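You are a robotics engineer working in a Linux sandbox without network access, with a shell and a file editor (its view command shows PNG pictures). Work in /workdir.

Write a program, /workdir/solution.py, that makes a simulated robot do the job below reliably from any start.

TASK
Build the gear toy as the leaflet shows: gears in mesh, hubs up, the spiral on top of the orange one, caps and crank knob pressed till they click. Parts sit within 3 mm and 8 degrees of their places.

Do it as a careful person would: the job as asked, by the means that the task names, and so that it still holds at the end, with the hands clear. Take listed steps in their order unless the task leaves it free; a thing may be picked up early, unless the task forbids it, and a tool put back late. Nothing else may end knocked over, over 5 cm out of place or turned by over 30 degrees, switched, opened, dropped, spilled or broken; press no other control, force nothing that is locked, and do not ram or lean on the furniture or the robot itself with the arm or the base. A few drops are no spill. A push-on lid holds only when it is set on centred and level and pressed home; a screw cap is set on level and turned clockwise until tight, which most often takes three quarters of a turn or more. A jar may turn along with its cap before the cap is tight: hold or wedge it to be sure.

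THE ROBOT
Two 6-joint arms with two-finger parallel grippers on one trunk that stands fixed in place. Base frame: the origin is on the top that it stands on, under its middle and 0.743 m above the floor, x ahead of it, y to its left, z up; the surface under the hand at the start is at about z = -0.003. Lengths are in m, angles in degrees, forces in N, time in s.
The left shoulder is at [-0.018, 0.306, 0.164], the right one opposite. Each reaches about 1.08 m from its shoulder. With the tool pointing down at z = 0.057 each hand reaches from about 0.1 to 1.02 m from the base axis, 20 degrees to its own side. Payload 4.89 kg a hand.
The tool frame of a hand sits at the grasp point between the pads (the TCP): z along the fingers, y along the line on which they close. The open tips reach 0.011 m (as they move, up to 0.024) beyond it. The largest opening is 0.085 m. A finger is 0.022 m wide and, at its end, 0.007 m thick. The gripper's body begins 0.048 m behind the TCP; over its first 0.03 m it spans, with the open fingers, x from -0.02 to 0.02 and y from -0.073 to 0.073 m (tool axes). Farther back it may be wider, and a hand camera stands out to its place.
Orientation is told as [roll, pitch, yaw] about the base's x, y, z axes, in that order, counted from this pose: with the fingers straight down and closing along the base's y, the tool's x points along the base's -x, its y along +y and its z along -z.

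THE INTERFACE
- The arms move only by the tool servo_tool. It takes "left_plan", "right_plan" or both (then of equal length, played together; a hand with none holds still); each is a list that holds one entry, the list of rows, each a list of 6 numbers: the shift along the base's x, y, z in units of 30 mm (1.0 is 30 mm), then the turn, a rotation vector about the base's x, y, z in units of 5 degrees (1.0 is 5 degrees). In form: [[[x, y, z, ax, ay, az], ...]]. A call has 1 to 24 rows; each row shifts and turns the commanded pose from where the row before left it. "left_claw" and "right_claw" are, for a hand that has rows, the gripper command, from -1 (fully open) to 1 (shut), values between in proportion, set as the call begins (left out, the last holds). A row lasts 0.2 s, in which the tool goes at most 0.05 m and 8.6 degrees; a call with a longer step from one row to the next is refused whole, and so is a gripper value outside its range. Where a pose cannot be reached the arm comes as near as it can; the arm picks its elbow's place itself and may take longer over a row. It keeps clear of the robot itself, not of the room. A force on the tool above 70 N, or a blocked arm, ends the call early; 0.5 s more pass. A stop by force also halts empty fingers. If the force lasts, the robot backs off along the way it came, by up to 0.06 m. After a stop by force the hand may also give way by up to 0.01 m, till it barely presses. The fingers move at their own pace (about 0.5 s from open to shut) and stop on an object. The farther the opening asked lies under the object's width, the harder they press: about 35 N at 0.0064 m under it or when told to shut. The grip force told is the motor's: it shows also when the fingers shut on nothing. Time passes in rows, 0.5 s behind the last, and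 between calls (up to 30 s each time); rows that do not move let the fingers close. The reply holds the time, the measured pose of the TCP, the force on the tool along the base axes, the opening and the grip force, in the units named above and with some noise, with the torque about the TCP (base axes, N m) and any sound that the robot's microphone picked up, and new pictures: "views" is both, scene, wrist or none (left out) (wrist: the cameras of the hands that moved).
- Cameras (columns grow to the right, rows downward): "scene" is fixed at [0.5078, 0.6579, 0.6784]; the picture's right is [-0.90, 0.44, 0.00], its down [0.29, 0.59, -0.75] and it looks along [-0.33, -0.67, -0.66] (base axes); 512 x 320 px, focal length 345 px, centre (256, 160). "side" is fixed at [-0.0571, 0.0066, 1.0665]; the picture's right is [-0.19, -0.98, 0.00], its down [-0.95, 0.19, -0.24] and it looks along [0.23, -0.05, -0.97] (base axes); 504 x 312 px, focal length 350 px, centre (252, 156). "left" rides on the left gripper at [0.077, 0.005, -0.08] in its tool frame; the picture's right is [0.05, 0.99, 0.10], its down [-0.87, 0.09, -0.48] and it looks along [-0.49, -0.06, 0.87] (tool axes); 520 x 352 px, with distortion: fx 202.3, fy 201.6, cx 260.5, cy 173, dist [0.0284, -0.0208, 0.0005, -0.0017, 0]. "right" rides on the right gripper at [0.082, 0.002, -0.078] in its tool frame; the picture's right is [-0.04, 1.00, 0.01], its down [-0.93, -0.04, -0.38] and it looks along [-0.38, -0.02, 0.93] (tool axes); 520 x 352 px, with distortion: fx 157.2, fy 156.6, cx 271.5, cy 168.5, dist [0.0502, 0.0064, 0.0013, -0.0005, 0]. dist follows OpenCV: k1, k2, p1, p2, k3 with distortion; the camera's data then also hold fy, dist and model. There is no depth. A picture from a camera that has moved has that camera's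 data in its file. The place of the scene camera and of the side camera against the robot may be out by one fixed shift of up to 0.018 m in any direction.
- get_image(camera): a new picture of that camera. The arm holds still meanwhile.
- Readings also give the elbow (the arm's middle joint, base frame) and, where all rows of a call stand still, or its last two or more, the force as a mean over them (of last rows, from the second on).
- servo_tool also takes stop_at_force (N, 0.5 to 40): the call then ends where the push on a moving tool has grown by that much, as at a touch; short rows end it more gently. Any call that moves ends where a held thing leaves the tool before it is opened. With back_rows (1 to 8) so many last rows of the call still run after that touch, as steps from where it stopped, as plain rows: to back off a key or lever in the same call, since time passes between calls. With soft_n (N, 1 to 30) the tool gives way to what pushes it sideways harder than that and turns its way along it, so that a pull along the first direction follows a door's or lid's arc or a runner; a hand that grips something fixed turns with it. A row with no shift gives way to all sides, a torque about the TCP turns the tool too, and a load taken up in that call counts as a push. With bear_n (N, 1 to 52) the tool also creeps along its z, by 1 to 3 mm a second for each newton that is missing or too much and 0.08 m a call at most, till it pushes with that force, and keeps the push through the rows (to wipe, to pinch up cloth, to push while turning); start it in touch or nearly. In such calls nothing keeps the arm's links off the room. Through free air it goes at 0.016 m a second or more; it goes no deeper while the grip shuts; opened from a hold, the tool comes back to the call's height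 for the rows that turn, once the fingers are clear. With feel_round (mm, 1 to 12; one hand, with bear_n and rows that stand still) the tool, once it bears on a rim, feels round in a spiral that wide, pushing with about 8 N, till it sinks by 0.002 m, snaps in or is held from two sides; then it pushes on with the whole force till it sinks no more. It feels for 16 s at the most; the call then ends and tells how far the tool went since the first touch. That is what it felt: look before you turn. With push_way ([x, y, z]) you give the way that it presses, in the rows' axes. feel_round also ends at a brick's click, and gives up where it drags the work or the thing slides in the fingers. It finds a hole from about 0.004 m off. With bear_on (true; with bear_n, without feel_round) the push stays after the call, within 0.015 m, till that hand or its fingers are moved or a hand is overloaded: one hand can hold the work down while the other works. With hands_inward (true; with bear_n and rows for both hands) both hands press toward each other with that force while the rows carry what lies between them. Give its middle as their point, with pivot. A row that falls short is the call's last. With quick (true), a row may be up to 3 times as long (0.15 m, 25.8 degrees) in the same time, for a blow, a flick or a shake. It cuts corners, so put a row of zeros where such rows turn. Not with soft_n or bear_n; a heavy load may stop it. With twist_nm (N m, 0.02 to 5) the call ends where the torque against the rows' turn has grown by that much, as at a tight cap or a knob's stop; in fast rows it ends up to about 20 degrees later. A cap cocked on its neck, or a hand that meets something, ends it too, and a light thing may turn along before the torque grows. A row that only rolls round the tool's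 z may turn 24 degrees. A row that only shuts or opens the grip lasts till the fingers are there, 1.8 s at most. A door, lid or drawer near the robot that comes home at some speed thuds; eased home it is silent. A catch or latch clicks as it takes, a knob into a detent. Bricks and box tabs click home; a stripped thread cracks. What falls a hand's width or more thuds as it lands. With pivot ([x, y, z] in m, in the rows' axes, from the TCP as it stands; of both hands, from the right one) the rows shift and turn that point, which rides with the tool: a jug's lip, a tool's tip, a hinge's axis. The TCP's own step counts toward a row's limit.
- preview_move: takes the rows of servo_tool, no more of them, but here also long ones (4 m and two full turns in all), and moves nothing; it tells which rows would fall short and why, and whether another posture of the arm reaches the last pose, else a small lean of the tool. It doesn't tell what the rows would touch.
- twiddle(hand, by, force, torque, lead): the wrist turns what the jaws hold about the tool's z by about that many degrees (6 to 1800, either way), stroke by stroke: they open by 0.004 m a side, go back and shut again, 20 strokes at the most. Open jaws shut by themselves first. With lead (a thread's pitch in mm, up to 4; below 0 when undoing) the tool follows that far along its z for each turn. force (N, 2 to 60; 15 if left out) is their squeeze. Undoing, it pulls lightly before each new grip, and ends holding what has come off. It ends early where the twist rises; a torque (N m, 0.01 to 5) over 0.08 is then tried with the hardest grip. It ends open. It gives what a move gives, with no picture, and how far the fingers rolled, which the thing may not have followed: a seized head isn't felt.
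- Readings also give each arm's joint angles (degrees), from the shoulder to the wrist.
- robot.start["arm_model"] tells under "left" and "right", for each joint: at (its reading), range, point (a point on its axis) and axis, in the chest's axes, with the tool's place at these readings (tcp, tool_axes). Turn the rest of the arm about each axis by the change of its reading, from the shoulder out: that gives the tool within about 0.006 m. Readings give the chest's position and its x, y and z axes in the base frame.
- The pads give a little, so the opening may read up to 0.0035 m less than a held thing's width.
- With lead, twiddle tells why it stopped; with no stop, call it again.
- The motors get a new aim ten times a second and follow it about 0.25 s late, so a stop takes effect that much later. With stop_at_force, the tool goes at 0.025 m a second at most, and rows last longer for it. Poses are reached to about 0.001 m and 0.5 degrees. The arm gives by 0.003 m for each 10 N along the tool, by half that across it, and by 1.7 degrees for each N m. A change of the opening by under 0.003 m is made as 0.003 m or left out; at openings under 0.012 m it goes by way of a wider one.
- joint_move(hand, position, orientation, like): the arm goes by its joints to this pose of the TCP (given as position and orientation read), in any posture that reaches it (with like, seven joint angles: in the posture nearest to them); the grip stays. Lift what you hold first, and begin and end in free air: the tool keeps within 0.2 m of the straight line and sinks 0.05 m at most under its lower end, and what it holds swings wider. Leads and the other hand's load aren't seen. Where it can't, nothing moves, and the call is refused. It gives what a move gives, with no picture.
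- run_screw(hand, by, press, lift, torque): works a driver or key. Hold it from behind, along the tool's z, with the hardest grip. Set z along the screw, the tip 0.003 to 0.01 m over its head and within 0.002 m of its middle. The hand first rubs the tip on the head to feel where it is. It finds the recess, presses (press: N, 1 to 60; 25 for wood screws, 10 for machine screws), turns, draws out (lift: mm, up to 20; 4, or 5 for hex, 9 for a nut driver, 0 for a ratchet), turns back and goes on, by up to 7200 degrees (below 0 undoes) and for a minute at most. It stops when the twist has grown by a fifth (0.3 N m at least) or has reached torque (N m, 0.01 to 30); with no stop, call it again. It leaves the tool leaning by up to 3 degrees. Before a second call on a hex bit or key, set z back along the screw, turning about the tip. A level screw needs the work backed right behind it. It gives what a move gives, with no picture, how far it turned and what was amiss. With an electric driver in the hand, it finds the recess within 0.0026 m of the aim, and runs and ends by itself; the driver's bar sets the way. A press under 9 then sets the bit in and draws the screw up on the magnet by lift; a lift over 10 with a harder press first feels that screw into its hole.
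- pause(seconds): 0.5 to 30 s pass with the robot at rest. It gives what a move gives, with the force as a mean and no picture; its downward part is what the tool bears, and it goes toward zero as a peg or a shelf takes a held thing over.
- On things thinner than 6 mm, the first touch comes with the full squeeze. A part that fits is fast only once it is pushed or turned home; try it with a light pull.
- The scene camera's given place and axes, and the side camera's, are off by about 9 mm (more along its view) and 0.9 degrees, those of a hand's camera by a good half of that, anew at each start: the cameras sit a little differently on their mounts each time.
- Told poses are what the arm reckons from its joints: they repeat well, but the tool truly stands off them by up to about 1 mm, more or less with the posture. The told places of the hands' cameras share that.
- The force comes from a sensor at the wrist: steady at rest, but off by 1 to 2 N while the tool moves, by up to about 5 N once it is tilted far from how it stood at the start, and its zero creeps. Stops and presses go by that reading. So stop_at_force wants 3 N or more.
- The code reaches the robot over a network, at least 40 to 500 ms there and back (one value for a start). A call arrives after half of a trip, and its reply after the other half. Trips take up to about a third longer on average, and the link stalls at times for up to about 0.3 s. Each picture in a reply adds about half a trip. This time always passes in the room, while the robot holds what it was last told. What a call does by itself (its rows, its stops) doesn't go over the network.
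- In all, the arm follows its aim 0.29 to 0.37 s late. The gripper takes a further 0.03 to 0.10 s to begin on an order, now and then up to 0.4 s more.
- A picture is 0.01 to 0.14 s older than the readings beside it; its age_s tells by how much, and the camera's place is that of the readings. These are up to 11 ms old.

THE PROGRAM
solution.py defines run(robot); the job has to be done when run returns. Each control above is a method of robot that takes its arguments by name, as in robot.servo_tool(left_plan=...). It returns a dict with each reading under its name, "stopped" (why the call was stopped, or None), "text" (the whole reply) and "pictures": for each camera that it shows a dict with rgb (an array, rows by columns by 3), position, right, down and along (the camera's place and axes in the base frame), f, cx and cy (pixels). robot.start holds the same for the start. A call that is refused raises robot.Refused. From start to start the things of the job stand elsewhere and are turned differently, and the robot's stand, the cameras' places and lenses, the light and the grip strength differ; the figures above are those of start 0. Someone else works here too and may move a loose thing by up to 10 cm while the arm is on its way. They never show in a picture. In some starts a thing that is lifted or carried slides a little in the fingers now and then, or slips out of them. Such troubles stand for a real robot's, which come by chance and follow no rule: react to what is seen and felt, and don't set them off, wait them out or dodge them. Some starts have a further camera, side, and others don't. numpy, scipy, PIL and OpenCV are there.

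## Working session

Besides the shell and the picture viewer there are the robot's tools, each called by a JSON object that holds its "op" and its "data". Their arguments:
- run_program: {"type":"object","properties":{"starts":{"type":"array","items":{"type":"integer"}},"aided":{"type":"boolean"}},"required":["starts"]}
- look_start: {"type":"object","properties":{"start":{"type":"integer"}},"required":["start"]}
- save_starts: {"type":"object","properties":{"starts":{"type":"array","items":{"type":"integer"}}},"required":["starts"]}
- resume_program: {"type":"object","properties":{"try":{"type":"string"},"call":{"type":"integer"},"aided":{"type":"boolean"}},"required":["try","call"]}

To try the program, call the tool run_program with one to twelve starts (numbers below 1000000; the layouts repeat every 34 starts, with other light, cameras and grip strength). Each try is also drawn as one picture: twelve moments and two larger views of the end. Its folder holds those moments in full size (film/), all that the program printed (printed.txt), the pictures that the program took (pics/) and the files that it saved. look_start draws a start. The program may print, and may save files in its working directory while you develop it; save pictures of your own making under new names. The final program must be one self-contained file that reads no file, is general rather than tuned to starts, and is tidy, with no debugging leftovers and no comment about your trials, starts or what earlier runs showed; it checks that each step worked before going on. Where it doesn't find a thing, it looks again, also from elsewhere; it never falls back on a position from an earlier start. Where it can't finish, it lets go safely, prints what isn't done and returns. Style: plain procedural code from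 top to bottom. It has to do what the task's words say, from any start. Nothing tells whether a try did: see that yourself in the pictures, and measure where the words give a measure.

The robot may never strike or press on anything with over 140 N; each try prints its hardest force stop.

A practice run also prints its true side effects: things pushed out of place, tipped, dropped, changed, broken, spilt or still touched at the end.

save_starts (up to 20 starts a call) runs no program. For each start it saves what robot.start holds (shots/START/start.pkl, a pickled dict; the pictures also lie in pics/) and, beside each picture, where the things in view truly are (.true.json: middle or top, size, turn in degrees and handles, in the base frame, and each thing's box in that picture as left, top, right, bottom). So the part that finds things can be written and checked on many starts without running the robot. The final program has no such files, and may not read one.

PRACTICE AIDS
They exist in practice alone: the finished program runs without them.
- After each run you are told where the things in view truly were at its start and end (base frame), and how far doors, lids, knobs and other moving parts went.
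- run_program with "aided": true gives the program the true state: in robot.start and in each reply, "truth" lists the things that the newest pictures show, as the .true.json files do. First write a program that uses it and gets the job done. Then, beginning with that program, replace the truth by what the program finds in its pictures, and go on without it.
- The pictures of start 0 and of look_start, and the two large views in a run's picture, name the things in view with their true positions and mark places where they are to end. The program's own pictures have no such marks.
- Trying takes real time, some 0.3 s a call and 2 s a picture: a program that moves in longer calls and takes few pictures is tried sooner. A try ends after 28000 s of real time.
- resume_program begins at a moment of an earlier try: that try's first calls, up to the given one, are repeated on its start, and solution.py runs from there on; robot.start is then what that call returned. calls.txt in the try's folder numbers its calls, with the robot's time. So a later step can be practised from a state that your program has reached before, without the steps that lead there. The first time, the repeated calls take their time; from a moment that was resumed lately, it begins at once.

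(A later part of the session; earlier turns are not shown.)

```bash
cd /workdir; cat src/d_see.py
```

```text
# ---------------------------------------------------------------- cameras

def view_from(job, hand):
    """The hand camera's picture in the last reply, with all that is needed to measure in it."""
    picture = job.reply["pictures"][hand]
    told = shifted(*picture["position"])
    axes = np.array([picture["right"], picture["down"], picture["along"]]).T
    told[:3, :3] = Rotation.from_matrix(axes).as_matrix()
    view = SimpleNamespace(
        hand=hand, told=told, tool=job.pose[hand], rgb=picture["rgb"].astype(np.float32),
        focal=np.array([picture["f"], picture.get("fy", picture["f"])]),
        centre=np.array([picture["cx"], picture["cy"]]) - 0.5,
        dist=np.array(picture.get("dist", np.zeros(5)), float))
    fingers = [carried(view.tool, hull) for hull in finger_hulls(job.width[hand])]
    view.past_fingers = np.float32(~silhouette(job, view, fingers))
    view.open = view.past_fingers * ~robot_mask(job, view)
    balance_colours(job, view)
    view.smooth = cv2.GaussianBlur(view.rgb, (0, 0), 0.8)
    return view


def look(job, hand):
    rest(job, hand, views="wrist")
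    return view_from(job, hand)


def camera_of(job, view):
    return view.told @ job.mount[view.hand]


def pixels_of(view, local):
    """Pixels of points in the camera's frame; far outside the picture for what it cannot see."""
    flat = local[..., :2] / np.maximum(local[..., 2:], 1e-4)
    x, y = np.moveaxis(flat / np.maximum(length(flat)[..., None] / 2.4, 1), -1, 0)
    k1, k2, p1, p2, k3 = view.dist
    squares = np.linspace(0, 5.8, 59)
    rising = 1 + 3 * k1 * squares + 5 * k2 * squares ** 2 + 7 * k3 * squares ** 3 > 0.1
    r2 = np.minimum(x * x + y * y, squares[np.cumprod(rising) > 0][-1])
    bent = flat * (1 + k1 * r2 + k2 * r2 ** 2 + k3 * r2 ** 3)[..., None]
    bent += np.stack([2 * p1 * x * y + p2 * (r2 + 2 * x * x),
                      2 * p2 * x * y + p1 * (r2 + 2 * y * y)], -1)
    return np.clip(bent * view.focal + view.centre, -9000, 9000)


def project(job, view, points):
    camera = camera_of(job, view)
    return pixels_of(view, (points - camera[:3, 3]) @ camera[:3, :3])


def sample(image, pixels):
    """Bilinear values of an image at these pixels; zero outside."""
    flat = pixels.reshape(-1, 2).astype(np.float32)
    padded = np.resize(flat, (len(flat) // 1000 + 1, 1000, 2))
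    values = cv2.remap(image.astype(np.float32, copy=False), padded, None, cv2.INTER_LINEAR)
    channels = image.shape[2:]
    return values.reshape((-1,) + channels)[:len(flat)].reshape(pixels.shape[:-1] + channels)


def silhouette(job, view, hulls):
    """Mask of the pixels that these convex bodies cover."""
    mask = np.zeros(view.rgb.shape[:2], np.uint8)
    camera = camera_of(job, view)
    for hull in hulls:
        hull = hull[(hull - camera[:3, 3]) @ camera[:3, 2] > 0.005]
        if len(hull):
            corners = np.round(project(job, view, hull)).astype(np.int32)
            cv2.fillConvexPoly(mask, cv2.convexHull(corners), 1)
    return mask > 0


def finger_hulls(opening):
    """Convex bodies in the tool frame that hold the fingers, with a little to spare."""
    tip, half = tip_reach(opening), opening / 2
    sections = [(0.013, half - 0.001, half + 0.009, tip + 0.001),
                (0.014, half - 0.001, half + 0.016, tip - 0.036),
                (0.021, half - 0.002, half + 0.03, tip - 0.042),
                (0.022, 0, 0.055 + 0.4 * half, -0.06)]
    levels = [np.array([[x, y, z] for x in (-wide, wide) for y in (inner, outer)])
              for wide, inner, outer, z in sections]
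    return [np.r_[a, b] * [1, side, 1] for a, b in zip(levels, levels[1:]) for side in (1, -1)]


def robot_mask(job, view):
    """Mask of the pixels in which a hand camera sees the arms or the mast."""
    height, width = view.rgb.shape[:2]
    grid = np.stack(np.meshgrid(np.arange(3.5, width, 8), np.arange(3.5, height, 8)), -1)
    rays = np.dstack([(grid - view.centre) / view.focal, np.ones(grid.shape[:2])])
    for _ in range(6):
        rays[..., :2] += 0.4 * (grid - pixels_of(view, rays)) / view.focal
    camera = camera_of(job, view)
    far = carried(camera, 1.5 * rays / length(rays)[..., None])
    capsules = [MAST[:2] + (0.03,), (0.045 * UP, 0.09 * UP, 0.048),
                (np.array([-0.1, 0, 0.11]), np.array([0.055, 0, 0.11]), 0.03)]
    for hand, pose in job.pose.items():
        _, starts, ends = arm_shape(hand, joints_for(hand, pose))
        capsules += list(zip(starts, ends, LINK_RADII + 0.004))[:5 if hand == view.hand else 8]
    capsules.append((*carried(job.pose[OTHER[view.hand]], np.outer([-0.15, -0.02], UP)), 0.08))
    hidden = np.any([segment_distance(camera[:3, 3], far, a, b) < r for a, b, r in capsules], 0)
    return cv2.resize(hidden.astype(np.float32), (width, height)) > 0.5


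def balance_colours(job, view):
    """Scale a picture so that the table is grey with brightness 1; close-ups reuse the last scale."""
    x, y = combinations(np.arange(0, 0.5, 0.01), np.arange(-0.5, 0.5, 0.01))
    pixels = project(job, view, np.c_[x, y, np.full(len(x), job.table)])
    colours = sample(view.rgb, pixels)[sample(view.open, pixels) > 0.99] + 1
    if view.told[2, 3] > 0.27 and len(colours) > 300:
        colours = colours[colours.sum(1) >= np.percentile(colours.sum(1), 30)]
        level = colours.mean(1, keepdims=True)
        job.greys[view.hand].append(np.median(colours / level, 0) * np.median(level))
    view.rgb /= np.median(job.greys[view.hand] or [view.rgb.mean((0, 1))], 0).astype(np.float32)


def tint_of(rgb):
    """Red against green and green against blue, whatever the brightness."""
    return -np.diff(rgb, axis=-1) / (rgb.max(-1, keepdims=True) + 0.04)


def colour_misfit(kind, rgb):
    """Squared distance of colours from this kind's own, in units of their usual scatter."""
    hsv = cv2.cvtColor(np.float32(rgb).reshape(1, -1, 3), cv2.COLOR_RGB2HSV).reshape(rgb.shape)
    hue, saturation, value = COLOURS[kind]
    return ((wrapped(hsv[..., 0] - hue) / (18 if kind in ("blue", "green") else 7)) ** 2
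            + ((hsv[..., 1] - saturation) / 0.11) ** 2 + (np.log((hsv[..., 2] + 0.01) / value) / 0.35) ** 2)


def blend(job, views, points):
    """Mean colour of these points over the views, and how well they were seen."""
    total, weights = 0, 1e-9
    for view in views:
        pixels = project(job, view, points)
        offset = view.told[:3, 3] - points
        seen = sample(view.open, pixels) > 0.99
        if job.leaflet is not None:
            seen &= ~behind_leaflet(job, view.told[:3, 3], points)
        weight = (seen * offset[..., 2] ** 2 / length(offset) ** 5)[..., None]
        total, weights = total + weight * sample(view.rgb, pixels), weights + weight
    return total / weights, weights[..., 0]


def behind_leaflet(job, eye, points):
    frame = inverse(sheet_pose(job.leaflet.pose))
    eye, points = carried(frame, eye[None])[0], carried(frame, points)
    share = np.clip(eye[2] / np.maximum(eye[2] - points[..., 2], 1e-6), 0, 1)
    across = np.minimum(np.abs(eye[0] + share * (points[..., 0] - eye[0])), np.abs(points[..., 0]))
    return (points[..., 2] < 0) & (across < job.leaflet.width / 2 + 0.005)


# ---------------------------------------------------------------- finding things

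def best_guess(job, score, ranges):
    """The values within their ranges that score best, by a random search that narrows down."""
    low, high = np.transpose(ranges)
    guesses = job.random.uniform(low, high, (800, len(ranges)))
    for scatter in np.geomspace(0.125, 0.0075, 10):
        best = guesses[np.argsort(-score(guesses))[:6]]
        noise = job.random.normal(0, scatter, (120, len(ranges)))
        guesses = np.clip(np.r_[best, np.repeat(best, 20, 0) + noise * (high - low)], low, high)
    scores = score(guesses)
    return guesses[scores.argmax()], scores.max()


def find_leaflet(job, views):
    """Locate the leaflet's stand by matching its coloured pictures."""
    printed = np.array([[PRINT_TINTS[c] for c in row] for row in SHEET_PRINT], float)
    printed = ndimage.gaussian_filter(printed, (0.5, 1, 0))[:, ::2].reshape(-1, 2)
    up, across = combinations(0.58 - 0.04 * np.arange(15), -0.4875 + 0.05 * np.arange(20))
    blurred = [changed(view, rgb=cv2.GaussianBlur(tint_of(view.rgb), (0, 0), 3)) for view in views]

    def score(guesses):
        x, y, yaw, width = guesses.T
        points = carried(sheet_pose(shifted(x, y, job.table) @ turned(z=yaw)),
                         width[:, None, None] * np.c_[across, up, 0 * up])
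        tints = blend(job, blurred, points)[0]
        a, b = tints - tints.mean(1, keepdims=True), printed - printed.mean(0)
        return (a * b).sum((1, 2)) / np.sqrt((a * a).sum((1, 2)) * (b * b).sum() + 1e-9)

    for _ in range(3):
        (x, y, yaw, width), match = best_guess(job, score, [(0.35, 0.61), (-0.22, 0.22), (-108, -72), (0.37, 0.47)])
        if match > 0.7:
            job.leaflet = SimpleNamespace(pose=shifted(x, y, job.table) @ turned(z=yaw), width=width)
            return
    raise Setback("the leaflet's stand was not found")


def find_wall(job, views):
    """Locate the wall at the table's right edge; where that is out of sight, the left edge tells."""
    line = np.stack(combinations(np.arange(-0.12, 0.22, 0.005), [-0.003, 0.003], [job.table]), -1)

    def score(guesses):
        total = np.zeros(len(guesses))
        for view in views:
            across, weight = (0, 1) if view.hand == "right" else (TABLE_WIDTH, 0.4)
            points = carried(shifted(0.32, guesses[:, 0]) @ turned(z=guesses[:, 1]) @ shifted(y=across), line)
            pixels = project(job, view, points).reshape(len(guesses), -1, 2, 2)
            step = np.diff(np.log(sample(view.rgb, pixels) + 0.05), axis=2)[:, :, 0]
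            seen = sample(view.open, pixels).min(2) > 0.99
            total += weight * (seen * np.minimum(length(step), 0.25)).mean(1)
        return total

    (y, yaw), _ = best_guess(job, score, [(-0.78, -0.5), (-10, 10)])
    job.wall = shifted(0.32, y) @ turned(z=yaw)


def gear_outline(kind):
    """Corners of a gear's teeth; one tooth points along x."""
    half = TOOTH + [TEETH[kind] * MODULE / 2, 0]
    half[0, 0] = np.sqrt(half[0, 0] ** 2 - half[0, 1] ** 2)
    tooth = np.c_[np.r_[half * [1, -1], half[::-1]], np.full(8, PLATE_TOP)]
    return carried(turned(z=np.arange(TEETH[kind]) * 360 / TEETH[kind]), tooth).reshape(-1, 3)


def rounded_rectangle(size, radius, z):
    corners = ring(radius, z, count=48)[1::2]
    return corners + np.sign(corners) * [size[0] / 2 - radius, size[1] / 2 - radius, 0]


def footprint(kind):
    """A thing's outline as it lies on the table, and the turns in which it is looked for."""
    if kind in TEETH:
        return gear_outline(kind), np.arange(4) * 90 / TEETH[kind]
    if kind == "knob":
        return rounded_rectangle([KNOB_TOP + 0.003, 2 * KNOB_RADIUS], 0.005, 0), np.arange(0, 180, 10)
    if kind == "block":
        return rounded_rectangle(BLOCK, 0.001, 0), np.arange(0, 90, 10)
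    if kind == "board":
        return rounded_rectangle(BOARD, BOARD_CORNER, 0), np.arange(0, 180, 2)
    return ring(outer_radius(kind), 0), [0]


def table_map(job, views, low, high, cell, height):
    """The table from above, cut at a height over it: its colours and where it was seen."""
    x, y = np.meshgrid(np.arange(low[0], high[0], cell), np.arange(low[1], high[1], cell))
    points = np.dstack([x, y, np.full(x.shape, job.table + height)])
    rgb, weight = blend(job, views, points)
    ahead, across, _ = np.moveaxis(carried(inverse(job.wall), points), -1, 0)
    seen = (weight > 0.3) & (across > 0) & (across < TABLE_WIDTH) & (ahead < table_depth(job))
    for plate in BASE_PLATES:
        seen &= solid_distance(points * [1, 1, 0], plate) > 0
    return SimpleNamespace(points=points, cell=cell, rgb=rgb, seen=seen)


def sightings(job, chart, kind):
    """Places on a map where a thing of this kind may lie, each with a score up to 1."""
    own = tint_of(cv2.cvtColor(np.float32([[COLOURS[kind]]]), cv2.COLOR_HSV2RGB)[0, 0])
    alike = np.clip((tint_of(chart.rgb) @ own / (own @ own) - 0.25) / 0.35, 0, 1)
    alike *= chart.seen * np.clip(5 - 2 * chart.rgb.max(-1) / COLOURS[kind][2], 0, 1)
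    outline, yaws = footprint(kind)
    reach = int((length(outline[:, :2]).max() + 0.008) / chart.cell)
    overlaps, shapes = [], []
    for yaw in yaws:
        shape = np.zeros((4 * (2 * reach + 1),) * 2, np.float32)
        corners = carried(turned(z=yaw), outline)[:, :2] * job.scale / chart.cell
        cv2.fillPoly(shape, [np.round(4 * (corners + reach) + 1.5).astype(np.int32)], 1)
        shape = cv2.resize(shape, None, fx=0.25, fy=0.25, interpolation=cv2.INTER_AREA)
        rim = np.float32(ndimage.distance_transform_edt(shape < 0.5) * chart.cell < 0.007) - shape
        inside, visible, around = (
            cv2.filter2D(np.float32(image), -1, kernel / kernel.sum(), borderType=cv2.BORDER_CONSTANT)
            for image, kernel in ((alike, shape), (chart.seen, shape), (alike, rim)))
        overlaps.append((inside - 0.8 * around) / np.maximum(visible, 0.75))
        shapes.append(np.argwhere(shape > 0.9) - reach)
    turn, overlap = np.argmax(overlaps, 0), np.max(overlaps, 0)
    found = []
    for peak in zip(*np.nonzero((overlap == ndimage.maximum_filter(overlap, reach)) & (overlap > 0.3))):
        cells = tuple(np.clip(shapes[turn[peak]] + peak, 0, np.array(turn.shape) - 1).T)
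        colour = np.median(chart.rgb[cells][alike[cells] >= 0.9 * alike[cells].max()], 0)
        found.append(SimpleNamespace(pose=shifted(*chart.points[peak][:2], job.table) @ turned(z=yaws[turn[peak]]),
                                     score=overlap[peak] / (1 + (colour_misfit(kind, colour) / 12) ** 2)))
    return sorted(found, key=lambda sighting: -sighting.score)


# ---------------------------------------------------------------- measuring by edges

WARM, DARK = np.array([1.5, 0, -1.5]), np.full(3, -0.5)
BLUR_SPREAD = 1.0


def contour(points, tint=None, solid=False, behind=(), facing=1):
    """A line of a thing: the silhouette of a convex solid, or a closed curve that faces up or down."""
    return SimpleNamespace(points=points, tint=tint, solid=solid, behind=behind, facing=facing)


def lathed(profile, x=0.0, y=0.0):
    return np.concatenate([ring(radius, z, x, y) for radius, z in profile])


def spiral_arm():
    share = np.r_[np.linspace(0.1, 1, 40), np.linspace(1, 0.1, 40)]
    radius = SPIRAL_START + SPIRAL_GROWTH * share + SPIRAL_WIDTH * np.repeat([0.5, -0.5], 40)
    angle = np.radians(SPIRAL_SWEEP * share)
    return np.c_[radius * np.cos(angle), radius * np.sin(angle), np.full(80, DISC_TOP)]


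def plate_contours(kind):
    """The lines on top of a gear's plate: its teeth, and the red one's crank hole."""
    hub = [lathed([(HUB_RADII[kind], PLATE_TOP), (HUB_RADII[kind], HUB_TOP)])]
    hole = contour(ring(CRANK_HOLE_RADIUS, PLATE_TOP, CRANK_ARM), DARK, behind=hub)
    return [contour(gear_outline(kind), behind=hub)] + [hole] * (kind == "red")


def contours_of(kind, bare_axles=()):
    """The lines by which a thing is measured, at scale 1."""
    bore_below = contour(ring(BORE_RADIUS, 0), DARK, facing=-1)
    if kind in TEETH:
        return [contour(ring(HUB_RADII[kind], HUB_TOP)), contour(ring(BORE_RADIUS, HUB_TOP), DARK),
                contour(gear_outline(kind) * [1, 1, 0], facing=-1), bore_below] + plate_contours(kind)
    if kind == "disc":
        return [contour(lathed([(DISC_RADIUS, 0), (DISC_RADIUS, DISC_TOP)]), WARM, True),
                contour(spiral_arm(), DARK), contour(spiral_arm() * [-1, -1, 1], DARK), bore_below]
    if kind == "cap":
        return [contour(lathed([(CAP_RADIUS, 0), (CAP_RADIUS, CAP_TOP - 0.003),
                                (CAP_RADIUS - 0.001, CAP_TOP - 0.001), (CAP_RADIUS - 0.003, CAP_TOP)]),
                        WARM + DARK / 4, True), bore_below]
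    if kind == "knob":
        body = lathed([(KNOB_RADIUS, 0), (KNOB_RADIUS, KNOB_TOP - 0.003),
                       (KNOB_RADIUS - 0.001, KNOB_TOP - 0.001), (KNOB_RADIUS - 0.003, KNOB_TOP)])
        peg = lathed([(PEG_RADIUS, 0), (PEG_RADIUS, 0.0006 - PEG_LENGTH), (PEG_RADIUS - 0.0006, -PEG_LENGTH)])
        return [contour(body, WARM, True, [peg]), contour(peg, WARM, True, [body])]
    if kind == "block":
        return [contour(np.r_[rounded_rectangle(BLOCK, 0.001, 0), rounded_rectangle(BLOCK, 0.001, BLOCK[2])],
                        WARM, True)]
    axles = [lathed([(AXLE_RADIUS, 0), (AXLE_RADIUS, AXLE_HEIGHTS[k] - 0.001),
                     (AXLE_RADIUS - 0.001, AXLE_HEIGHTS[k])], *AXLES[k]) for k in bare_axles]
    rim, foot = (rounded_rectangle(BOARD, BOARD_CORNER, z) for z in (-0.0014, -BOARD[2]))
    return [contour(rim, WARM, behind=axles + [foot])] + [contour(axle, DARK, True) for axle in axles]


def any_edges(kind):
    """A part's contours as seen against things of any colour."""
    return [changed(line, tint=None) if line.solid else line for line in contours_of(kind)]


def trace(view, to_camera, line):
    """Evenly spaced points along a contour as a camera sees it, and their outward normals."""
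    pixels = pixels_of(view, carried(to_camera, line.points)).astype(np.float32)
    first = cv2.convexHull(pixels, returnPoints=False)[:, 0] if line.solid else np.arange(len(pixels))
    if cv2.contourArea(pixels[first], True) < 0:
        first = first[::-1]
    second = np.roll(first, -1)
    sides = pixels[second] - pixels[first]
    spans = np.clip(length(sides), 1e-6, 600)
    stations = np.arange(0.01, spans.sum(), max(1.5, spans.sum() / 400))
    k = np.minimum(np.searchsorted(spans.cumsum(), stations), len(spans) - 1)
    share = ((spans.cumsum()[k] - stations) / spans[k])[:, None]
    points = line.points[first[k]] * share + line.points[second[k]] * (1 - share)
    return points, sides[k, ::-1] * [1, -1] / np.maximum(length(sides[k]), 1e-6)[:, None]


def edge_offsets(view, pixels, normals, reach, tint):
    """How far along each normal the picture's edge lies, and how strong it is (0 for none)."""
    along = np.arange(-reach - 2, reach + 2.01, 0.25)
    profiles = sample(view.rgb, pixels[:, None] + along[:, None] * normals[:, None])
    slope = 4 * ndimage.gaussian_filter1d(profiles, 2.8, axis=1, order=1)[:, 7:-7]
    slope = length(slope) if tint is None else -slope @ tint
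    before, at, after = slope[:, :-2], slope[:, 1:-1], slope[:, 2:]
    peaks = np.where((at >= before) & (at >= after) & (at > 0.015), at, 0)
    best = np.arange(len(peaks)), (peaks / (1 + (along[8:-8] / reach) ** 2)).argmax(1)
    nudge = 0.125 * (before - after)[best] / np.minimum((before - 2 * at + after)[best], -1e-9)
    return along[8:-8][best[1]] + np.clip(nudge, -0.125, 0.125), peaks[best]


def moved_by(values):
    return shifted(*values[:3]) @ turned(*values[3:6])


def fit(job, views, lines, pose, spreads, reaches=(5, 3, 2, 1.5), covers=(), pivot=None):
    """Adjust a pose till its contours lie on the pictures' edges.

    The spreads say how far each value may change: shift and turn in the pivot's frame (a level
    one, unless given), then optionally the scale and the six values of each hand camera's mount.
    A last value takes up the blur, by which dark things look smaller than they are.
    """
    pivot = shifted(*pose[:3, 3]) if pivot is None else pivot
    spreads = np.r_[spreads, np.zeros(19 - len(spreads)), BLUR_SPREAD]
    free, values = np.flatnonzero(spreads), np.zeros(20)
    clear = [view.open * ~silhouette(job, view, covers) for view in views]

    def mounts(v):
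        return {hand: job.mount[hand] @ moved_by(v[k:k + 6]) for hand, k in zip(MIRROR, (7, 13))}

    def adjusted(v):
        return pivot @ moved_by(v) @ inverse(pivot) @ pose

    def to_cameras(v):
        thing, mount = adjusted(v) @ np.diag([job.scale + v[6]] * 3 + [1]), mounts(v)
        return [inverse(view.told @ mount[view.hand]) @ thing for view in views]

    def errors(v, marks):
        return np.concatenate([dot(pixels_of(view, carried(frame, m[:, :3])) - m[:, 3:5], m[:, 5:7]) - v[19] * m[:, 7]
                               for view, frame, m in zip(views, to_cameras(v), marks)])

    for reach in reaches:
        marks = [edge_marks(view, frame, lines, mask, reach)
                 for view, frame, mask in zip(views, to_cameras(values), clear)]
        strength, aligned, seen, index = np.concatenate(marks)[:, 8:].T
        for _ in range(3):
            error = errors(values, marks)
            slopes = np.array([errors(values + 1e-3 * spreads * (np.arange(20) == k), marks) - error
                               for k in free]) * 1e3
            weight = np.minimum(strength / 0.07, 1) / (1 + (error / max(0.35, reach / 3)) ** 2)
            step = np.linalg.solve((slopes * weight) @ slopes.T + np.eye(len(free)),
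                                   (slopes * weight) @ error + values[free] / spreads[free])
            values[free] -= step * spreads[free]
    hits = aligned * np.minimum(strength / 0.035, 1) * np.exp(-errors(values, marks) ** 2)
    fewest = 0.12 * len(seen) + 1
    quality = hits.sum() / max(seen.sum(), fewest)
    return SimpleNamespace(
        pose=adjusted(values), scale=job.scale + values[6], mounts=mounts(values), hidden=seen.sum() < fewest,
        quality=quality, inner_quality=(hits[index > 0].sum() + 20 * quality) / (seen[index > 0].sum() + 20),
        evidence=(hits - 0.2 * seen).sum())


def best_fit(job, views, lines, poses, spreads, **options):
    """The fit with the most evidence that is reached from any of these poses."""
    return max((fit(job, views, lines, pose, spreads, **options) for pose in poses), key=lambda found: found.evidence)


def edge_marks(view, to_camera, lines, clear, reach):
    """Rows of model point, edge pixel, normal, contrast, strength, alignment, whether in sight, line."""
    rows, eye = [np.zeros((0, 12))], inverse(to_camera)[:3, 3]
    for k, line in enumerate(lines):
        if not line.solid and (eye[2] - line.points[0, 2]) * line.facing < 0:
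            continue
        points, normals = trace(view, to_camera, line)
        pixels = pixels_of(view, carried(to_camera, points))
        offset, strength = edge_offsets(view, pixels, normals, reach, line.tint)
        edge = pixels + offset[:, None] * normals
        seen = sample(clear, np.array([pixels, edge - 2 * normals, edge + 2 * normals])).min(0) > 0.99
        for body in line.behind:
            hull = cv2.convexHull(pixels_of(view, carried(to_camera, body)).astype(np.float32))
            seen &= np.array([cv2.pointPolygonTest(hull, p, True) < -1 for p in pixels.tolist()])
        tangents = normals[:, ::-1] * [1, -1]
        outside, inside, ahead, behind = sample(view.smooth, edge + [normals, -normals, tangents, -tangents])
        contrast = np.clip(np.log((outside.sum(1) + 0.1) / (inside.sum(1) + 0.1)), -1, 1)
        aligned = np.cos(2 * np.arctan2(length(ahead - behind), length(outside - inside))).clip(0) ** 2
        rows.append(np.c_[points, edge, normals, contrast, strength * seen, aligned, seen, np.full(len(seen), k)])
    return np.concatenate(rows)
```

```bash
cd /workdir; cat src/f_survey.py
```

```text
# ---------------------------------------------------------------- looking round

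# Right-hand poses (x, y, z, yaw, lean) that see the table together with their mirror images.
LOOKOUTS = np.array([[0.4, -0.36, 0.3, 90, 15], [0.35, -0.35, 0.22, 90, 30], [0.3, -0.1, 0.3, 90, 15],
                     [0.35, -0.05, 0.3, 90, 30], [0.33, -0.12, 0.28, 0, 0]])
# Right-hand directions (yaw, lean) from which the board is looked at, and how far along it.
TOY_LOOKOUTS = [(-60, 0, 0.04), (-10, 30, -0.04), (30, -20, 0.04), (80, 30, 0.0), (125, -10, -0.04), (170, 10, 0.04)]
TOLD_MOUNTS = {hand: np.eye(4) for hand in MIRROR}
# How far a fit may shift and turn a camera on its mount, and a thing by where it is.
MOUNT_SPREADS = [0.004, 0.004, 0.004, 0.5, 0.5, 0.5]
FIXED, ON_AXLE, ON_TABLE = [0, 0, 0, 0, 0, 0], [0, 0, 0, 0, 0, 3], [0.004, 0.004, 0.0003, 0, 0, 10]
ON_ANY_LEVEL, ANYHOW = [0.004, 0.004, 0.004, 0, 0, 10], [0.004, 0.004, 0.004, 10, 10, 10]


def look_round(job, scatter):
    """Pictures of the table from high up; with scatter, from somewhat other places."""
    views = []
    for hand in MIRROR:
        park(job, OTHER[hand])
        side = MIRROR[hand][1]
        for x, y, z, yaw, lean in LOOKOUTS + job.random.normal(0, scatter, LOOKOUTS.shape) * [1, 1, 0, 600, 0]:
            pose = shifted(x, y * side, z) @ tool_down(yaw * side, lean)
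            if clearance(job, hand, pose[None], 0.02, obstacles(job))[0] > 0:
                travel(job, hand, pose, 0.02)
                views.append(look(job, hand))
    return views


def look_at(job, hand, target, yaw, lean, distance=0.21):
    """Picture of a point, taken as nearly from this direction as there is room for."""
    yaws, leans, extra = combinations(np.arange(-180, 180, 10), np.arange(-30, 41, 10), [0, 0.04, 0.08])
    poses = (shifted(*target) @ tool_down(yaws, leans) @ turned(y=-10) @ shifted(z=-distance - extra)
             @ turned(y=10) @ shifted(-0.08, 0, 0.078))
    misfit = np.abs(wrapped(yaws - yaw)) + 2 * np.abs(leans - lean) + 600 * extra
    misfit[clearance(job, hand, poses, 0.03, obstacles(job), floor=TRAVEL_FLOOR) < 0.008] = np.inf
    if not np.isfinite(misfit.min()):
        raise Setback("there is no room to look from")
    travel(job, hand, poses[misfit.argmin()], 0.02)
    return look(job, hand)


def hulls_of(job, kind, pose):
    return [carried(pose, lathed([(radius + 0.001, bottom), (radius + 0.001, top + 0.001)]))
            for radius, bottom, top in tiers(job, kind)]


def on_toy(job):
    return [part for part in job.parts if part.placed]


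def toy_contours(job):
    """The board's outline, its bare axles and the teeth of the gears on it, in the board's frame."""
    lines = contours_of("board", [k for k, kind in enumerate(GEARS) if not named(job, kind).placed])
    for gear in on_toy(job)[:len(GEARS)]:
        local = shifted(*AXLES[gear.axle]) @ turned(z=heading((inverse(job.board) @ gear.pose)[:, 0]))
        lines.append(contour(carried(local, gear_outline(gear.kind))))
        lines[0].behind.append(carried(local, lathed([(outer_radius(gear.kind), z) for z in (0, PLATE_TOP)])))
    return lines


def toy_covers(job, view):
    """What hides the toy's contours: all that stands over its gears' teeth, and a held part."""
    covers = [hull for part in on_toy(job) for hull in hulls_of(job, part.kind, part.pose)[-1:]]
    if job.held is not None:
        covers += hulls_of(job, job.held.part.kind, view.tool @ job.held.pose)
    return covers


def move_toy(job, board):
    for part in on_toy(job):
        part.pose = board @ inverse(job.board) @ part.pose
    job.board = board


def measure_toy(job, views, reaches=(5, 3, 2)):
    """Measure where the board stands now, and how far its gears have turned."""
    board, gears = job.board, on_toy(job)[:len(GEARS)]
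    for pixels in (reaches, (2, 1.5)):
        covers = toy_covers(job, views[0])
        result = fit(job, views, toy_contours(job), job.board, [0.002, 0.002, 0.0001, 0, 0, 0.5], pixels, covers)
        if result.hidden:
            return
        move_toy(job, result.pose)
        for gear in gears:
            turn = fit(job, views, plate_contours(gear.kind), gear.pose, ON_AXLE, pixels, covers)
            if turn.quality > LEAST_QUALITY[gear.kind]:
                gear.pose = turn.pose
    if result.inner_quality < 0.22:
        move_toy(job, board)
        raise Setback("the toy is not where it was")


def sight_board(job, views):
    """The board's rough pose, or the one that is turned from it by a half turn."""
    thickness = BOARD[2] * job.scale
    found = sightings(job, table_map(job, views, (-0.05, -0.5), (0.65, 0.5), 0.003, thickness), "board")
    if not found:
        raise Setback("the board was not found")
    return shifted(z=thickness) @ found[0].pose


def find_board(job, views):
    """Locate the bare board; the pattern of its axles tells its two ends apart."""
    job.mount = TOLD_MOUNTS
    spreads = [0.01, 0.01, 0.01, 0, 0, 3, 0.03] + 2 * MOUNT_SPREADS
    rough = fit(job, views, contours_of("board"), sight_board(job, views), spreads, (10, 6, 3))
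    trial = changed(job, mount=rough.mounts, scale=rough.scale)
    result = best_fit(trial, views, toy_contours(job), rough.pose @ turned(z=[0, 180]), spreads, reaches=(3, 2, 1.5))
    accept_calibration(job, result, [])


def look_at_toy(job, hand):
    """Close pictures of the toy from all round."""
    park(job, OTHER[hand])
    return [look_at(job, hand, (job.board @ shifted(along))[:3, 3], yaw * MIRROR[hand][1], lean)
            for yaw, lean, along in TOY_LOOKOUTS]


def find_toy(job, views):
    """Locate the board anew, in case it was moved or its gears were turned; give close pictures of it."""
    sighted = most_like(sight_board(job, views) @ turned(z=[0, 180]), job.board)
    move_toy(job, best_fit(job, views, toy_contours(job)[:1], [job.board, sighted], [0.01, 0.01, 0, 0, 0, 3],
                           reaches=(10, 6, 3, 2)).pose)
    views = look_at_toy(job, list(MIRROR)[job.surveys % 2 - 1])
    for gear in on_toy(job)[:len(GEARS)]:
        turn = best_fit(job, views, plate_contours(gear.kind)[:1], gear.pose @ phases(gear.kind), ON_AXLE,
                        reaches=(2, 1.5), covers=toy_covers(job, views[0]))
        gear.pose = turn_to_hole(job, views, turn.pose) if gear.kind == "red" else turn.pose
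    measure_toy(job, views, (3, 2))
    return views


def accept_calibration(job, result, views):
    """Take over a measurement of the board and the cameras' mounts, if it holds in each hand's pictures."""
    trial = changed(job, mount=result.mounts, scale=result.scale)
    checks = [fit(trial, [view for view in views if view.hand == hand], toy_contours(job), result.pose, FIXED, [1.5])
              for hand in {view.hand for view in views}]
    if any(check.quality < 0.45 or check.inner_quality < 0.35 for check in checks + [result]):
        raise Setback("the board could not be measured")
    job.mount, job.scale, job.board = result.mounts, result.scale, result.pose
    job.table = job.board[2, 3] - BOARD[2] * job.scale


def calibrate(job):
    """Measure the board from all round with both hands, and with it how their cameras sit."""
    views = look_at_toy(job, "right") + look_at_toy(job, "left")
    spreads = [0.005, 0.005, 0.005, 0, 0, 1, 0.02] + 2 * MOUNT_SPREADS
    results = [fit(changed(job, mount=mount), views, toy_contours(job), job.board, spreads, (12, 8, 5, 3, 2, 1.5))
               for mount in (job.mount, TOLD_MOUNTS)]
    accept_calibration(job, max(results, key=lambda result: result.evidence), views)
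    job.calibrated = True
    return views


def phases(kind):
    """Turns about a thing's axis, from one of which a fit reaches the way that it is turned."""
    if kind in TEETH:
        return turned(z=np.array([0, -120, 120]) / TEETH[kind])
    return turned(z=np.arange(0, 180, 30) if kind == "disc" else [0])


def turn_to_hole(job, views, pose):
    """The red gear's pose, turned by whole teeth to where its crank hole shows, if it does."""
    turns = pose @ turned(z=np.arange(TEETH["red"]) * 360 / TEETH["red"])
    spots = np.array([ring(r, PLATE_TOP, CRANK_ARM, count=12) for r in (0.002, 0.006)]) * job.scale
    light, weight = blend(job, views, carried(turns[:, None], spots))
    inner, outer = np.log(np.median(light.sum(-1), -1) + 0.01).T
    darkest = np.argsort((inner - outer) * (weight.min((1, 2)) > 0.3))[:4]
    hole = best_fit(job, views, plate_contours("red")[1:], turns[darkest], FIXED, reaches=[1.5])
    return hole.pose if hole.quality > 0.25 else pose


def settle(job, views, kind, poses):
    """Measure a thing that lies roughly in one of these poses, turned any way about its axis."""
    lines = contours_of(kind)
    if kind == "disc":
        poses = best_fit(job, views, lines[:1], poses, ON_TABLE).pose[None]
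    best = best_fit(job, views, lines[:5], np.concatenate(poses[:, None] @ phases(kind)), ON_TABLE)
    return changed(best, pose=turn_to_hole(job, views, best.pose)) if kind == "red" else best


def find_parts(job, views):
    """Locate all parts that are not yet on the toy, and the block that stands among them."""
    chart = table_map(job, views, (-0.08, -0.74), (0.74, 0.74), 0.002, 0.01)
    on_board = solid_distance(carried(inverse(job.board), chart.points), box([*BOARD[:2] * job.scale, 1]))
    chart.seen &= on_board > 0.003
    wanted = [part for part in job.parts if not part.placed]
    block = SimpleNamespace(kind="block")
    found = []
    for kind in {part.kind for part in wanted + [block]}:
        for sighting in sightings(job, chart, kind)[:8 if kind == "cap" else 3]:
            if sighting.score > 0.2:
                nearest = sorted(views, key=lambda view: -blend(job, [view], sighting.pose[:3, 3])[1])
                poses = sighting.pose @ turned(z=[0, 180] if kind == "knob" else [0]) @ resting(job, kind)
                result = settle(job, nearest[:5], kind, poses)
                found.append((sighting.score * result.quality / LEAST_QUALITY.get(kind, 0.35), kind, result.pose))
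    taken = []
    for part in wanted + [block]:
        part.pose = None
    for score, kind, pose in sorted(found, key=lambda entry: -entry[0]):
        middle = carried(pose, UP[None] * 0.013)[0, :2]
        radius = length(footprint(kind)[0][:, :2]).min() * job.scale * (0.7 if kind in ("block", "knob") else 1)
        open_parts = [part for part in wanted + [block] if part.kind == kind and part.pose is None]
        if score > 0.2 and open_parts and all(length(middle - m) > 0.8 * (radius + r) for m, r in taken):
            open_parts[0].pose, open_parts[0].score = pose, score
            taken.append((middle, radius))
    job.block = block.pose
    return found


def survey(job):
    """Look round and find everything; each further time from somewhat other places."""
    job.surveys += 1
    views = look_round(job, min(0.012 * (job.surveys - 1), 0.04))
    if job.calibrated:
        views += find_toy(job, views)
    else:
        if job.leaflet is None:
            find_leaflet(job, views)
        find_wall(job, views)
        find_board(job, views)
        views += calibrate(job)
    find_parts(job, views)
```

```bash
cd /workdir; cat src/g_work.py; cat dev/logtail.py
```

```text
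# ---------------------------------------------------------------- picking

def find_near(job, view, part):
    """Find a loose part in a close picture, round where it was last seen."""
    middle = (part.pose @ inverse(resting(job, part.kind)))[:2, 3]
    margin = length(footprint(part.kind)[0]).max() + 0.02
    chart = table_map(job, [view], middle - margin, middle + margin, 0.001, 0.009)
    shifts = [sighting.pose[:2, 3] - middle for sighting in sightings(job, chart, part.kind)[:2]]
    poses = [part.pose] + [shifted(*shift) @ part.pose for shift in shifts if length(shift) < 0.01]
    part.pose = settle(job, [view], part.kind, np.array(poses)).pose


def convincing(part, result):
    """Whether a fit shows a part; poor pictures are borne with more, the more often it went wrong."""
    return result.quality > LEAST_QUALITY[part.kind] * max(0.93 ** part.setbacks, 0.75)


def measure_again(job, view, part):
    result = fit(job, [view], contours_of(part.kind), part.pose, ON_TABLE)
    if not convincing(part, result):
        raise Setback("the %s is not where it was" % part.name)
    part.pose = result.pose


def measure_in_hand(job, view):
    """Measure how the held part sits in the fingers: about as it was gripped, or slid down from there."""
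    held, part, views = job.held, job.held.part, [changed(view, open=view.past_fingers)]
    lines, poses = any_edges(part.kind), view.tool @ held.pose @ phases(part.kind)
    lowered = np.concatenate(shifted(z=-0.003 * np.arange(1, 5))[:, None] @ poses)
    steady = best_fit(job, views, lines, poses, [0.001, 0.001, 0, 0, 0, 3], reaches=(3, 2, 1.5))
    slid = best_fit(job, views, lines, lowered, [0.0003, 0.0003, 0.003, 1, 1, 3])
    has_slid = slid.quality > steady.quality + 0.16 and slid.pose[2, 3] < steady.pose[2, 3] - 0.001
    result = slid if has_slid and (part.kind not in CLICKING or steady.quality < 0.35) else steady
    held.doubts += part.kind not in CLICKING
    if convincing(part, result):
        held.pose, held.doubts = inverse(view.tool) @ result.pose, 0
    if held.doubts > 1 + part.setbacks:
        raise Setback("the %s has shifted in the fingers" % part.name)


def pick(job, part, plan):
    hand = plan.hand
    park(job, OTHER[hand], plan.parking)
    travel(job, hand, backed(plan.pick, HOVER, plan.slanted), plan.opening)
    view = look(job, hand)
    find_near(job, view, part)
    measure_again(job, view, part)
    grip = most_like(grip_poses(job, part), plan.pick)
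    if slide(job, hand, backed(grip, 0.025, plan.slanted), 0.005, stop_at_force=6):
        raise Setback("the hand met something over the " + part.name)
    measure_again(job, look(job, hand), part)
    grip = most_like(grip_poses(job, part), plan.pick)
    way_out = difference(grip, backed(grip, 1, plan.slanted))
    trim(job, hand, backed(grip, 0.025, plan.slanted))
    if servo(job, hand, split(-0.025 * way_out, 0.004), stop_at_force=5):
        raise Setback("the fingers met something on the way to the " + part.name)
    rest(job, hand, 3, opening=0)
    if abs(job.width[hand] - grip_width(job, part.kind)) > 0.004:
        raise Setback("the fingers missed the " + part.name)
    in_hand = inverse(job.pose[hand]) @ part.pose
    in_hand[1, 3] = 0
    job.held = SimpleNamespace(hand=hand, part=part, width=job.width[hand], pose=in_hand, doubts=0)
    part.pose = None
    servo(job, hand, split(HOVER * way_out, 0.015))
    measure_in_hand(job, look(job, hand))


# ---------------------------------------------------------------- placing

def carry_over(job, goals):
    """Carry the held part over the handiest of these poses; give the tool pose that sets it there."""
    held = job.held
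    tools = goals @ inverse(held.pose)
    for slack in SLACKS:
        costs = approach_cost(job, held.hand, tools, held.width + RELEASE, obstacles(job), PLACE_HOVER, slack)
        if np.isfinite(costs.min()):
            travel(job, held.hand, shifted(z=PLACE_HOVER) @ tools[costs.argmin()])
            return tools[costs.argmin()]
    raise Setback("there is no room to set the %s down" % held.part.name)


def let_go(job):
    hand, width, job.held = job.held.hand, job.held.width, None
    rest(job, hand, 3, opening=min(width + RELEASE, MAX_OPENING))
    rise(job, hand, PLACE_HOVER, 0.012)


def lay_down(job, goals):
    """Lay the held part on the table, in the handiest of these poses."""
    held = job.held
    tool = carry_over(job, goals)
    lower(job, held.hand, PLACE_HOVER + 0.012, 4, 0.003)
    held.part.pose = tool @ held.pose
    let_go(job)


def aim_at_seat(job, tool):
    """Look at the toy and the held part; give the tool pose that brings the two together."""
    view = look(job, job.held.hand)
    measure_in_hand(job, view)
    measure_toy(job, [view])
    return most_like(seats(job, job.held.part) @ inverse(job.held.pose), tool)


def slip_onto_axle(job, tool):
    """Lower the held part down its axle, feeling for the way where it catches on the tip or on teeth."""
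    hand, part = job.held.hand, job.held.part
    for attempt in range(4):
        lower(job, hand, gap_to(job, hand, tool) + 0.003, 8 if attempt else 5)
        if gap_to(job, hand, tool) < SEATED or job.clicked:
            return
        if attempt == 0:
            bear(job, hand, 10)
        elif part.kind in TEETH and gap_to(job, hand, tool) < PLATE_TOP + SEATED:
            sway = 70 / TEETH[part.kind] * np.sin(np.linspace(0, 2 * np.pi, 17))
            wiggle(job, np.outer(sway, UP), 4)
        elif attempt == 1:
            bear(job, hand, 10, feel_round=3)
    raise Setback("the %s does not go onto its axle" % part.name)


def wiggle(job, turns, force):
    """Bear down on the held part while it goes through these turns about its lower end."""
    hand = job.held.hand
    end = job.pose[hand] @ job.held.pose @ shifted(z=tiers(job, job.held.part.kind)[0][1])
    steps = np.diff(turns, axis=0)
    bear(job, hand, force, np.c_[0 * steps, steps], pivot=(end[:3, 3] - job.pose[hand][:3, 3]).tolist())


def touch_height(job, hand, above):
    """The hand's height at which what it holds bears on the thing below this pose."""
    rise(job, hand, max(-gap_to(job, hand, above), 0), 0.005)
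    trim(job, hand, above)
    lower(job, hand, 0.014, 4)
    bear(job, hand, 6)
    return job.pose[hand][2, 3]


def start_peg(job, above):
    """Find the crank hole, where the knob's peg sinks lower than beside it, and rock the peg in."""
    hand = job.held.hand
    beside = touch_height(job, hand, shifted(*0.005 * named(job, "red").pose[:3, 0]) @ above)
    for offset in np.r_[[np.zeros(3)], ring(0.002, 0, count=6), ring(0.004, 0, count=10)]:
        sunk = beside - touch_height(job, hand, shifted(*offset) @ above)
        if not job.clicked and (sunk > 0.0003 or not offset.any()):
            wiggle(job, np.r_[[np.zeros(3)], ring(3, 0, count=8), ring(3, 0, count=8), [np.zeros(3)]], 12)
        if job.clicked or job.pose[hand][2, 3] < beside - 0.0014:
            return
    raise Setback("the knob does not find its hole")


def place(job):
    """Set the held part on the toy and let go; a cap is pushed home with the fingers if it goes."""
    hand, part = job.held.hand, job.held.part
    tool = aim_at_seat(job, carry_over(job, seats(job, part)))
    if part.kind == "knob":
        entry = PEG_LENGTH * job.scale + 0.005
    else:
        entry = job.board[2, 3] + AXLE_HEIGHTS[part.axle] * job.scale - seats(job, part)[0, 2, 3] + 0.005
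    slide(job, hand, shifted(z=entry) @ tool, 0.005, stop_at_force=6)
    tool = aim_at_seat(job, tool)
    poise(job, hand, shifted(z=entry) @ tool)
    if part.kind == "knob":
        start_peg(job, shifted(z=entry) @ tool)
    else:
        slip_onto_axle(job, tool)
        dragged = difference(tool, job.pose[hand])[:2]
        if length(dragged) > 0.002:
            move_toy(job, shifted(*0.7 * dragged) @ job.board)
    for force in (15, 25):
        if part.kind == "cap" and not job.clicked:
            bear(job, hand, force)
    rise(job, hand, GIVE_PER_NEWTON * max(job.reply[hand + "_ft_force"][2] - job.idle_force - 2, 0), 0.002)
    part.pose, part.placed = most_like(seats(job, part), job.pose[hand] @ job.held.pose), True
    let_go(job)
    if job.clicked or part.kind not in CLICKING:
        check_seated(job, [look(job, hand)], part)


def check_seated(job, views, part):
    """See that a part lies flat on its seat, and note how it is turned."""
    measure_toy(job, views, (8, 5, 3))
    result = best_fit(job, views, any_edges(part.kind), part.pose @ phases(part.kind), [0.001, 0.001, 0.001, 0, 0, 4],
                      reaches=(3, 2, 1.5))
    error = difference(part.pose, result.pose)
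    if part.kind not in CLICKING and not (convincing(part, result) and length(error[:3]) < 0.003):
        raise Setback("the %s does not sit in its place" % part.name)
    part.pose, part.done = part.pose @ turned(z=error[5]), True


def press(job, part):
    """Press a cap or the knob with shut fingertips till it clicks or stands home under a firm push."""
    tools = part.pose @ shifted(z=tiers(job, part.kind)[-1][2]) @ tool_down(ALL_ROUND, 0) @ shifted(z=-tip_reach(0))
    for hand in sorted(MIRROR, key=lambda side: length(difference(job.pose[side], part.pose)[:3])):
        park(job, OTHER[hand])
        costs = approach_cost(job, hand, tools, 0, obstacles(job, part), PLACE_HOVER, 0.003)
        if np.isfinite(costs.min()):
            break
    else:
        raise Setback("there is no room to press the " + part.name)
    on_top = inverse(part.pose) @ tools[costs.argmin()]
    travel(job, hand, shifted(z=0.03) @ part.pose @ on_top, 0)
    measure_toy(job, [look(job, hand)], (8, 5, 3))
    tool = part.pose @ on_top
    poise(job, hand, shifted(z=0.03) @ tool)
    if lower(job, hand, 0.034, 4):
        for force in (10, 20, 30, 40, 52, 52):
            if not job.clicked:
                bear(job, hand, force, np.zeros((2, 6)) + difference(job.pose[hand], tool) * [0.5, 0.5, 0, 0, 0, 0])
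    gap = gap_to(job, hand, tool)
    rise(job, hand, PLACE_HOVER)
    part.done = job.clicked or abs(gap) < 0.0012
    if not part.done:
        part.placed = 0 < gap < 0.005
        raise Setback("the %s did not click home" % part.name)


# ---------------------------------------------------------------- the job

def install(job, part):
    """Take a part one stage on: to a handier spot if need be, onto the toy, or home."""
    if part.placed and part.kind in CLICKING:
        press(job, part)
        return
    twins = [other for other in job.parts if other.kind == part.kind and not other.placed and other.pose is not None]
    if not twins:
        raise Setback("the %s was not found" % part.name)
    for slack in SLACKS:
        for twin in twins:
            part.pose, twin.pose = twin.pose, part.pose
            ways = ways_to_grip(job, part, slack)
            plan = plan_transfer(job, part, ways, seats(job, part), slack)
            if plan is not None:
                pick(job, part, plan)
                place(job)
                return
        plan = plan_detour(job, part, ways)
        if plan is not None:
            pick(job, part, plan)
            lay_down(job, plan.goals)
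            return
    raise Setback("the %s cannot be gripped where it lies" % part.name)


def free_hands(job):
    """Lift the hands clear, and lay what one of them holds on a free spot of the table."""
    for hand in MIRROR:
        short = job.table + 0.13 - job.pose[hand][2, 3]
        if short > 0 and job.held is None:
            rest(job, hand, opening=min(job.width[hand] + RELEASE, MAX_OPENING))
        if short > 0:
            rise(job, hand, short, 0.01)
    if job.held is not None:
        part = job.held.part
        spots = [spot @ turned(z=ALL_ROUND) for spot in free_spots(job, part)[:2 + 2 * part.setbacks]]
        lay_down(job, np.concatenate(spots) @ resting(job, part.kind))


def build(job):
    """Install the parts in their order; after a setback, look at everything anew."""
    current = False
    for part in job.parts:
        while not part.done:
            try:
                if not current:
                    free_hands(job)
                    survey(job)
                current = True
                install(job, part)
            except (Setback, job.robot.Refused) as setback:
                print("Setback:", setback)
                current = False
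                part.setbacks += 1
                if part.setbacks > MAX_SETBACKS:
                    return


def run(robot):
    job = SimpleNamespace(
        robot=robot, random=np.random.default_rng(0), reply=None, pose={}, width={}, held=None,
        clicked=False, idle_force=0.0, barred={hand: [] for hand in MIRROR},
        mount=TOLD_MOUNTS, greys={hand: [] for hand in MIRROR}, surveys=0,
        calibrated=False, table=-0.003, scale=0.97, wall=shifted(y=UNSEEN_WALL_Y), leaflet=None, board=None,
        block=None, parts=parts_list())
    note(job, robot.start)
    for hand in MIRROR:
        slide(job, hand, shifted(-0.03, 0, max(0.03, 0.37 - job.pose[hand][2, 3])) @ job.pose[hand], 0.04)
    build(job)
    try:
        free_hands(job)
        for hand in MIRROR:
            park(job, hand)
    except (Setback, robot.Refused) as setback:
        print("Setback:", setback)
    missing = [part.name for part in job.parts if not part.done]
    print("Not done: " + ", ".join(missing) if missing else "The gear toy is built.")


# ======== development logging (not part of the final program)
import pickle as _pk, time as _tm, traceback as _tb, builtins as _bi
_L = SimpleNamespace(views=[], fits=[], calls=0, job=None, last_truth=[], ev=[], out=open("trace.txt", "w"), t0=0)
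def print(*a):
    _bi.print(*a, file=_L.out, flush=True)
    if str(a[0]).startswith(("Setback", "Not done", "Traceback", "!")):
        _L.ev.append("%.0f %s" % (_L.job.reply["time_s"], " ".join(map(str, a)).replace("Setback: ", "").replace("the ", "")[-500:]))
np.set_printoptions(precision=2, suppress=True, linewidth=220)
_MM = np.array([1e3, 1e3, 1e3, 1, 1, 1])
def _state(job):
    return _pk.dumps({k: v for k, v in vars(job).items() if k not in ("robot", "reply", "views")})
_note = note
def note(job, reply):
    _L.job = job
    if reply.get("truth"): _L.last_truth = reply["truth"]
    return _note(job, reply)
_servo = servo
def servo(job, hand, steps, opening=None, **options):
    held = job.held
    if held is None: _L.t0 = job.reply["time_s"]
    try:
        return _servo(job, hand, steps, opening, **options)
    finally:
        known = ("time_s", "left_", "right_", "chest", "left j", "right j")
        extra = [l for l in job.reply["text"].split("\n") if l and not l.startswith(known)]
        if extra or (set(options) - {"views"}) or opening == 0:
            print("    . %.0fs" % job.reply["time_s"], hand[0], options or "", job.pose[hand][:3, 3] * 1e3, "F", job.reply[hand + "_ft_force"], "w", job.width[hand], " / ".join(extra).replace("the force on the tool changed by as much as was asked; the commanded pose now lies on the row's line, as far along as the tool got", "touch")[:330])
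        if held is not None and job.held is None:
            print("! slip %.1fs after grip in" % (job.reply["time_s"] - _L.t0), [f.name for f in _tb.extract_stack()[-4:-1]], (job.pose[hand][:3, 3] * 1e3).round())
_view_from = view_from
def view_from(job, hand):
    v = _view_from(job, hand)
    v.id = len(_L.views)
    raw = job.reply["pictures"][hand]["rgb"]
    d = dict(vars(v)); del d["past_fingers"], d["smooth"]; d["rgb"] = cv2.imencode(".png", raw)[1]; d["open"] = np.packbits(v.open > 0.5); d["gain"] = v.rgb.mean((0, 1)) / raw.mean((0, 1)); d["truth"] = job.reply.get("truth"); d["state"] = _state(job); d["t"] = job.reply["time_s"]
    d["who"] = [f.name for f in _tb.extract_stack()[-6:-1]]
    _L.views.append(d)
    if job.held is not None and d["truth"]:
        T = [t for t in d["truth"] if job.held.part.kind in t["name"]]
        if T:
            t = min(T, key=lambda t: length(t["centre"] - v.tool[:3, 3])); c = carried(inverse(v.tool), np.array([t["centre"]]))[0] * 1e3
            if length(c - getattr(job.held, "c", c)) > 2: print("! slid", job.held.part.kind, (c - job.held.c).round(), t["tilt"])
            job.held.c = c
    return v
_fit = fit
def fit(job, views, lines, pose, spreads, *a, **k):
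    r = _fit(job, views, lines, pose, spreads, *a, **k)
    who = [f.name for f in _tb.extract_stack()]
    if "find_parts" not in who:
        name = [w for w in who if not w.startswith("<") and w != "best_fit"][-2]
        if name == "measure_toy" and not spreads[0]: return r
        _L.fits.append(dict(who=name, views=[v.id for v in views], lines=lines, pose=pose, spreads=spreads, a=a, k=k, result=r, state=_state(job)))
        if name not in ("settle", "turn_to_hole", "find_toy") and (r.quality > .3 or "best_fit" not in who):
            print("    fit#%d" % (len(_L.fits) - 1), name, "v%d" % views[-1].id, difference(pose, r.pose) * _MM, "q%.2f in%.2f" % (r.quality, r.inner_quality), "HIDDEN" * bool(r.hidden))
    return r
def _wrap(name, after=None):
    f = globals()[name]
    def g(job, *a, **k):
        t = _tm.process_time()
        r = f(job, *a, **k)
        if after and "plan_detour" not in [f.name for f in _tb.extract_stack()]: print("  %s %.0fs (cpu %.1f)" % (name, _L.job.reply["time_s"], _tm.process_time() - t), after(job, r, *a))
        return r
    globals()[name] = g
_yl = lambda T: (int(round(heading(T[:, 1]) - 90)), int(round(np.degrees(np.arcsin(T[2, 0])))))
_pp = lambda P: None if P is None else np.r_[P[:3, 3] * 1e3, heading(P[:, 0] if tilt_of(P) < 45 else P[:, 2]), tilt_of(P)].round(1).tolist()
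def _vs_truth(job, kind, P):
    T = [t for t in _L.last_truth if kind in t["name"]]
    if not T: return ""
    tr = tiers(job, kind); c = carried(P, UP[None] * (tr[0][1] + tr[-1][2]) / 2)[0]
    t = min(T, key=lambda t: length(t["centre"] - c)); e = (c - t["centre"]) * 1e3
    if length(e) > 2.2 or abs(tilt_of(P) - t["tilt"]) > 2.5: print("! off", kind, e.round(), round(tilt_of(P)), t["tilt"])
    return "err %s tilt %.0f true %.0f" % (e.round(1), tilt_of(P), t["tilt"])
_pl = lambda job, r, part, *a: (part.name, r and (r.hand, _yl(r.pick), round(float(r.cost), 1), r.parking[0].item(), _pp(r.goals[0])))
_wrap("plan_transfer", _pl)
_wrap("plan_detour", lambda *a: (a[1] and _L.ev.append("detour"), _pl(*a)))
_wrap("carry_over", lambda job, r, *a: _yl(r))
_wrap("press", lambda job, r, part: _L.ev.append("press " + part.name))
_wrap("measure_in_hand", lambda job, r, view: _vs_truth(job, job.held.part.kind, view.tool @ job.held.pose))
_wrap("touch_height", lambda job, r, *a: round(r * 1e3, 1))
_wrap("slip_onto_axle", lambda job, r, tool: difference(tool, job.pose[job.held.hand]) * _MM)
_wrap("find_parts", lambda job, r, *a: [(p.name[-6:], p.pose is not None and (round(float(p.score), 2), _pp(p.pose)[:2])) for p in job.parts if not p.placed] + [_pp(job.block)])
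_wrap("calibrate", lambda job, r: (_pp(job.board), round(job.scale, 4), [difference(np.eye(4), m) * _MM for m in job.mount.values()], _pp(job.wall), _pp(job.leaflet.pose)))
_run = run
def run(robot):
    try:
        _run(robot)
    except Exception:
        print("Traceback", _tb.format_exc()[-900:])
    _pk.dump((_L.views, _L.fits), open("log.pkl", "wb"))
    _bi.print("; ".join(_L.ev)[:1200], "END %.0fs cpu %.0f views %d" % (_L.job.reply["time_s"], _tm.process_time(), len(_L.views)))
```

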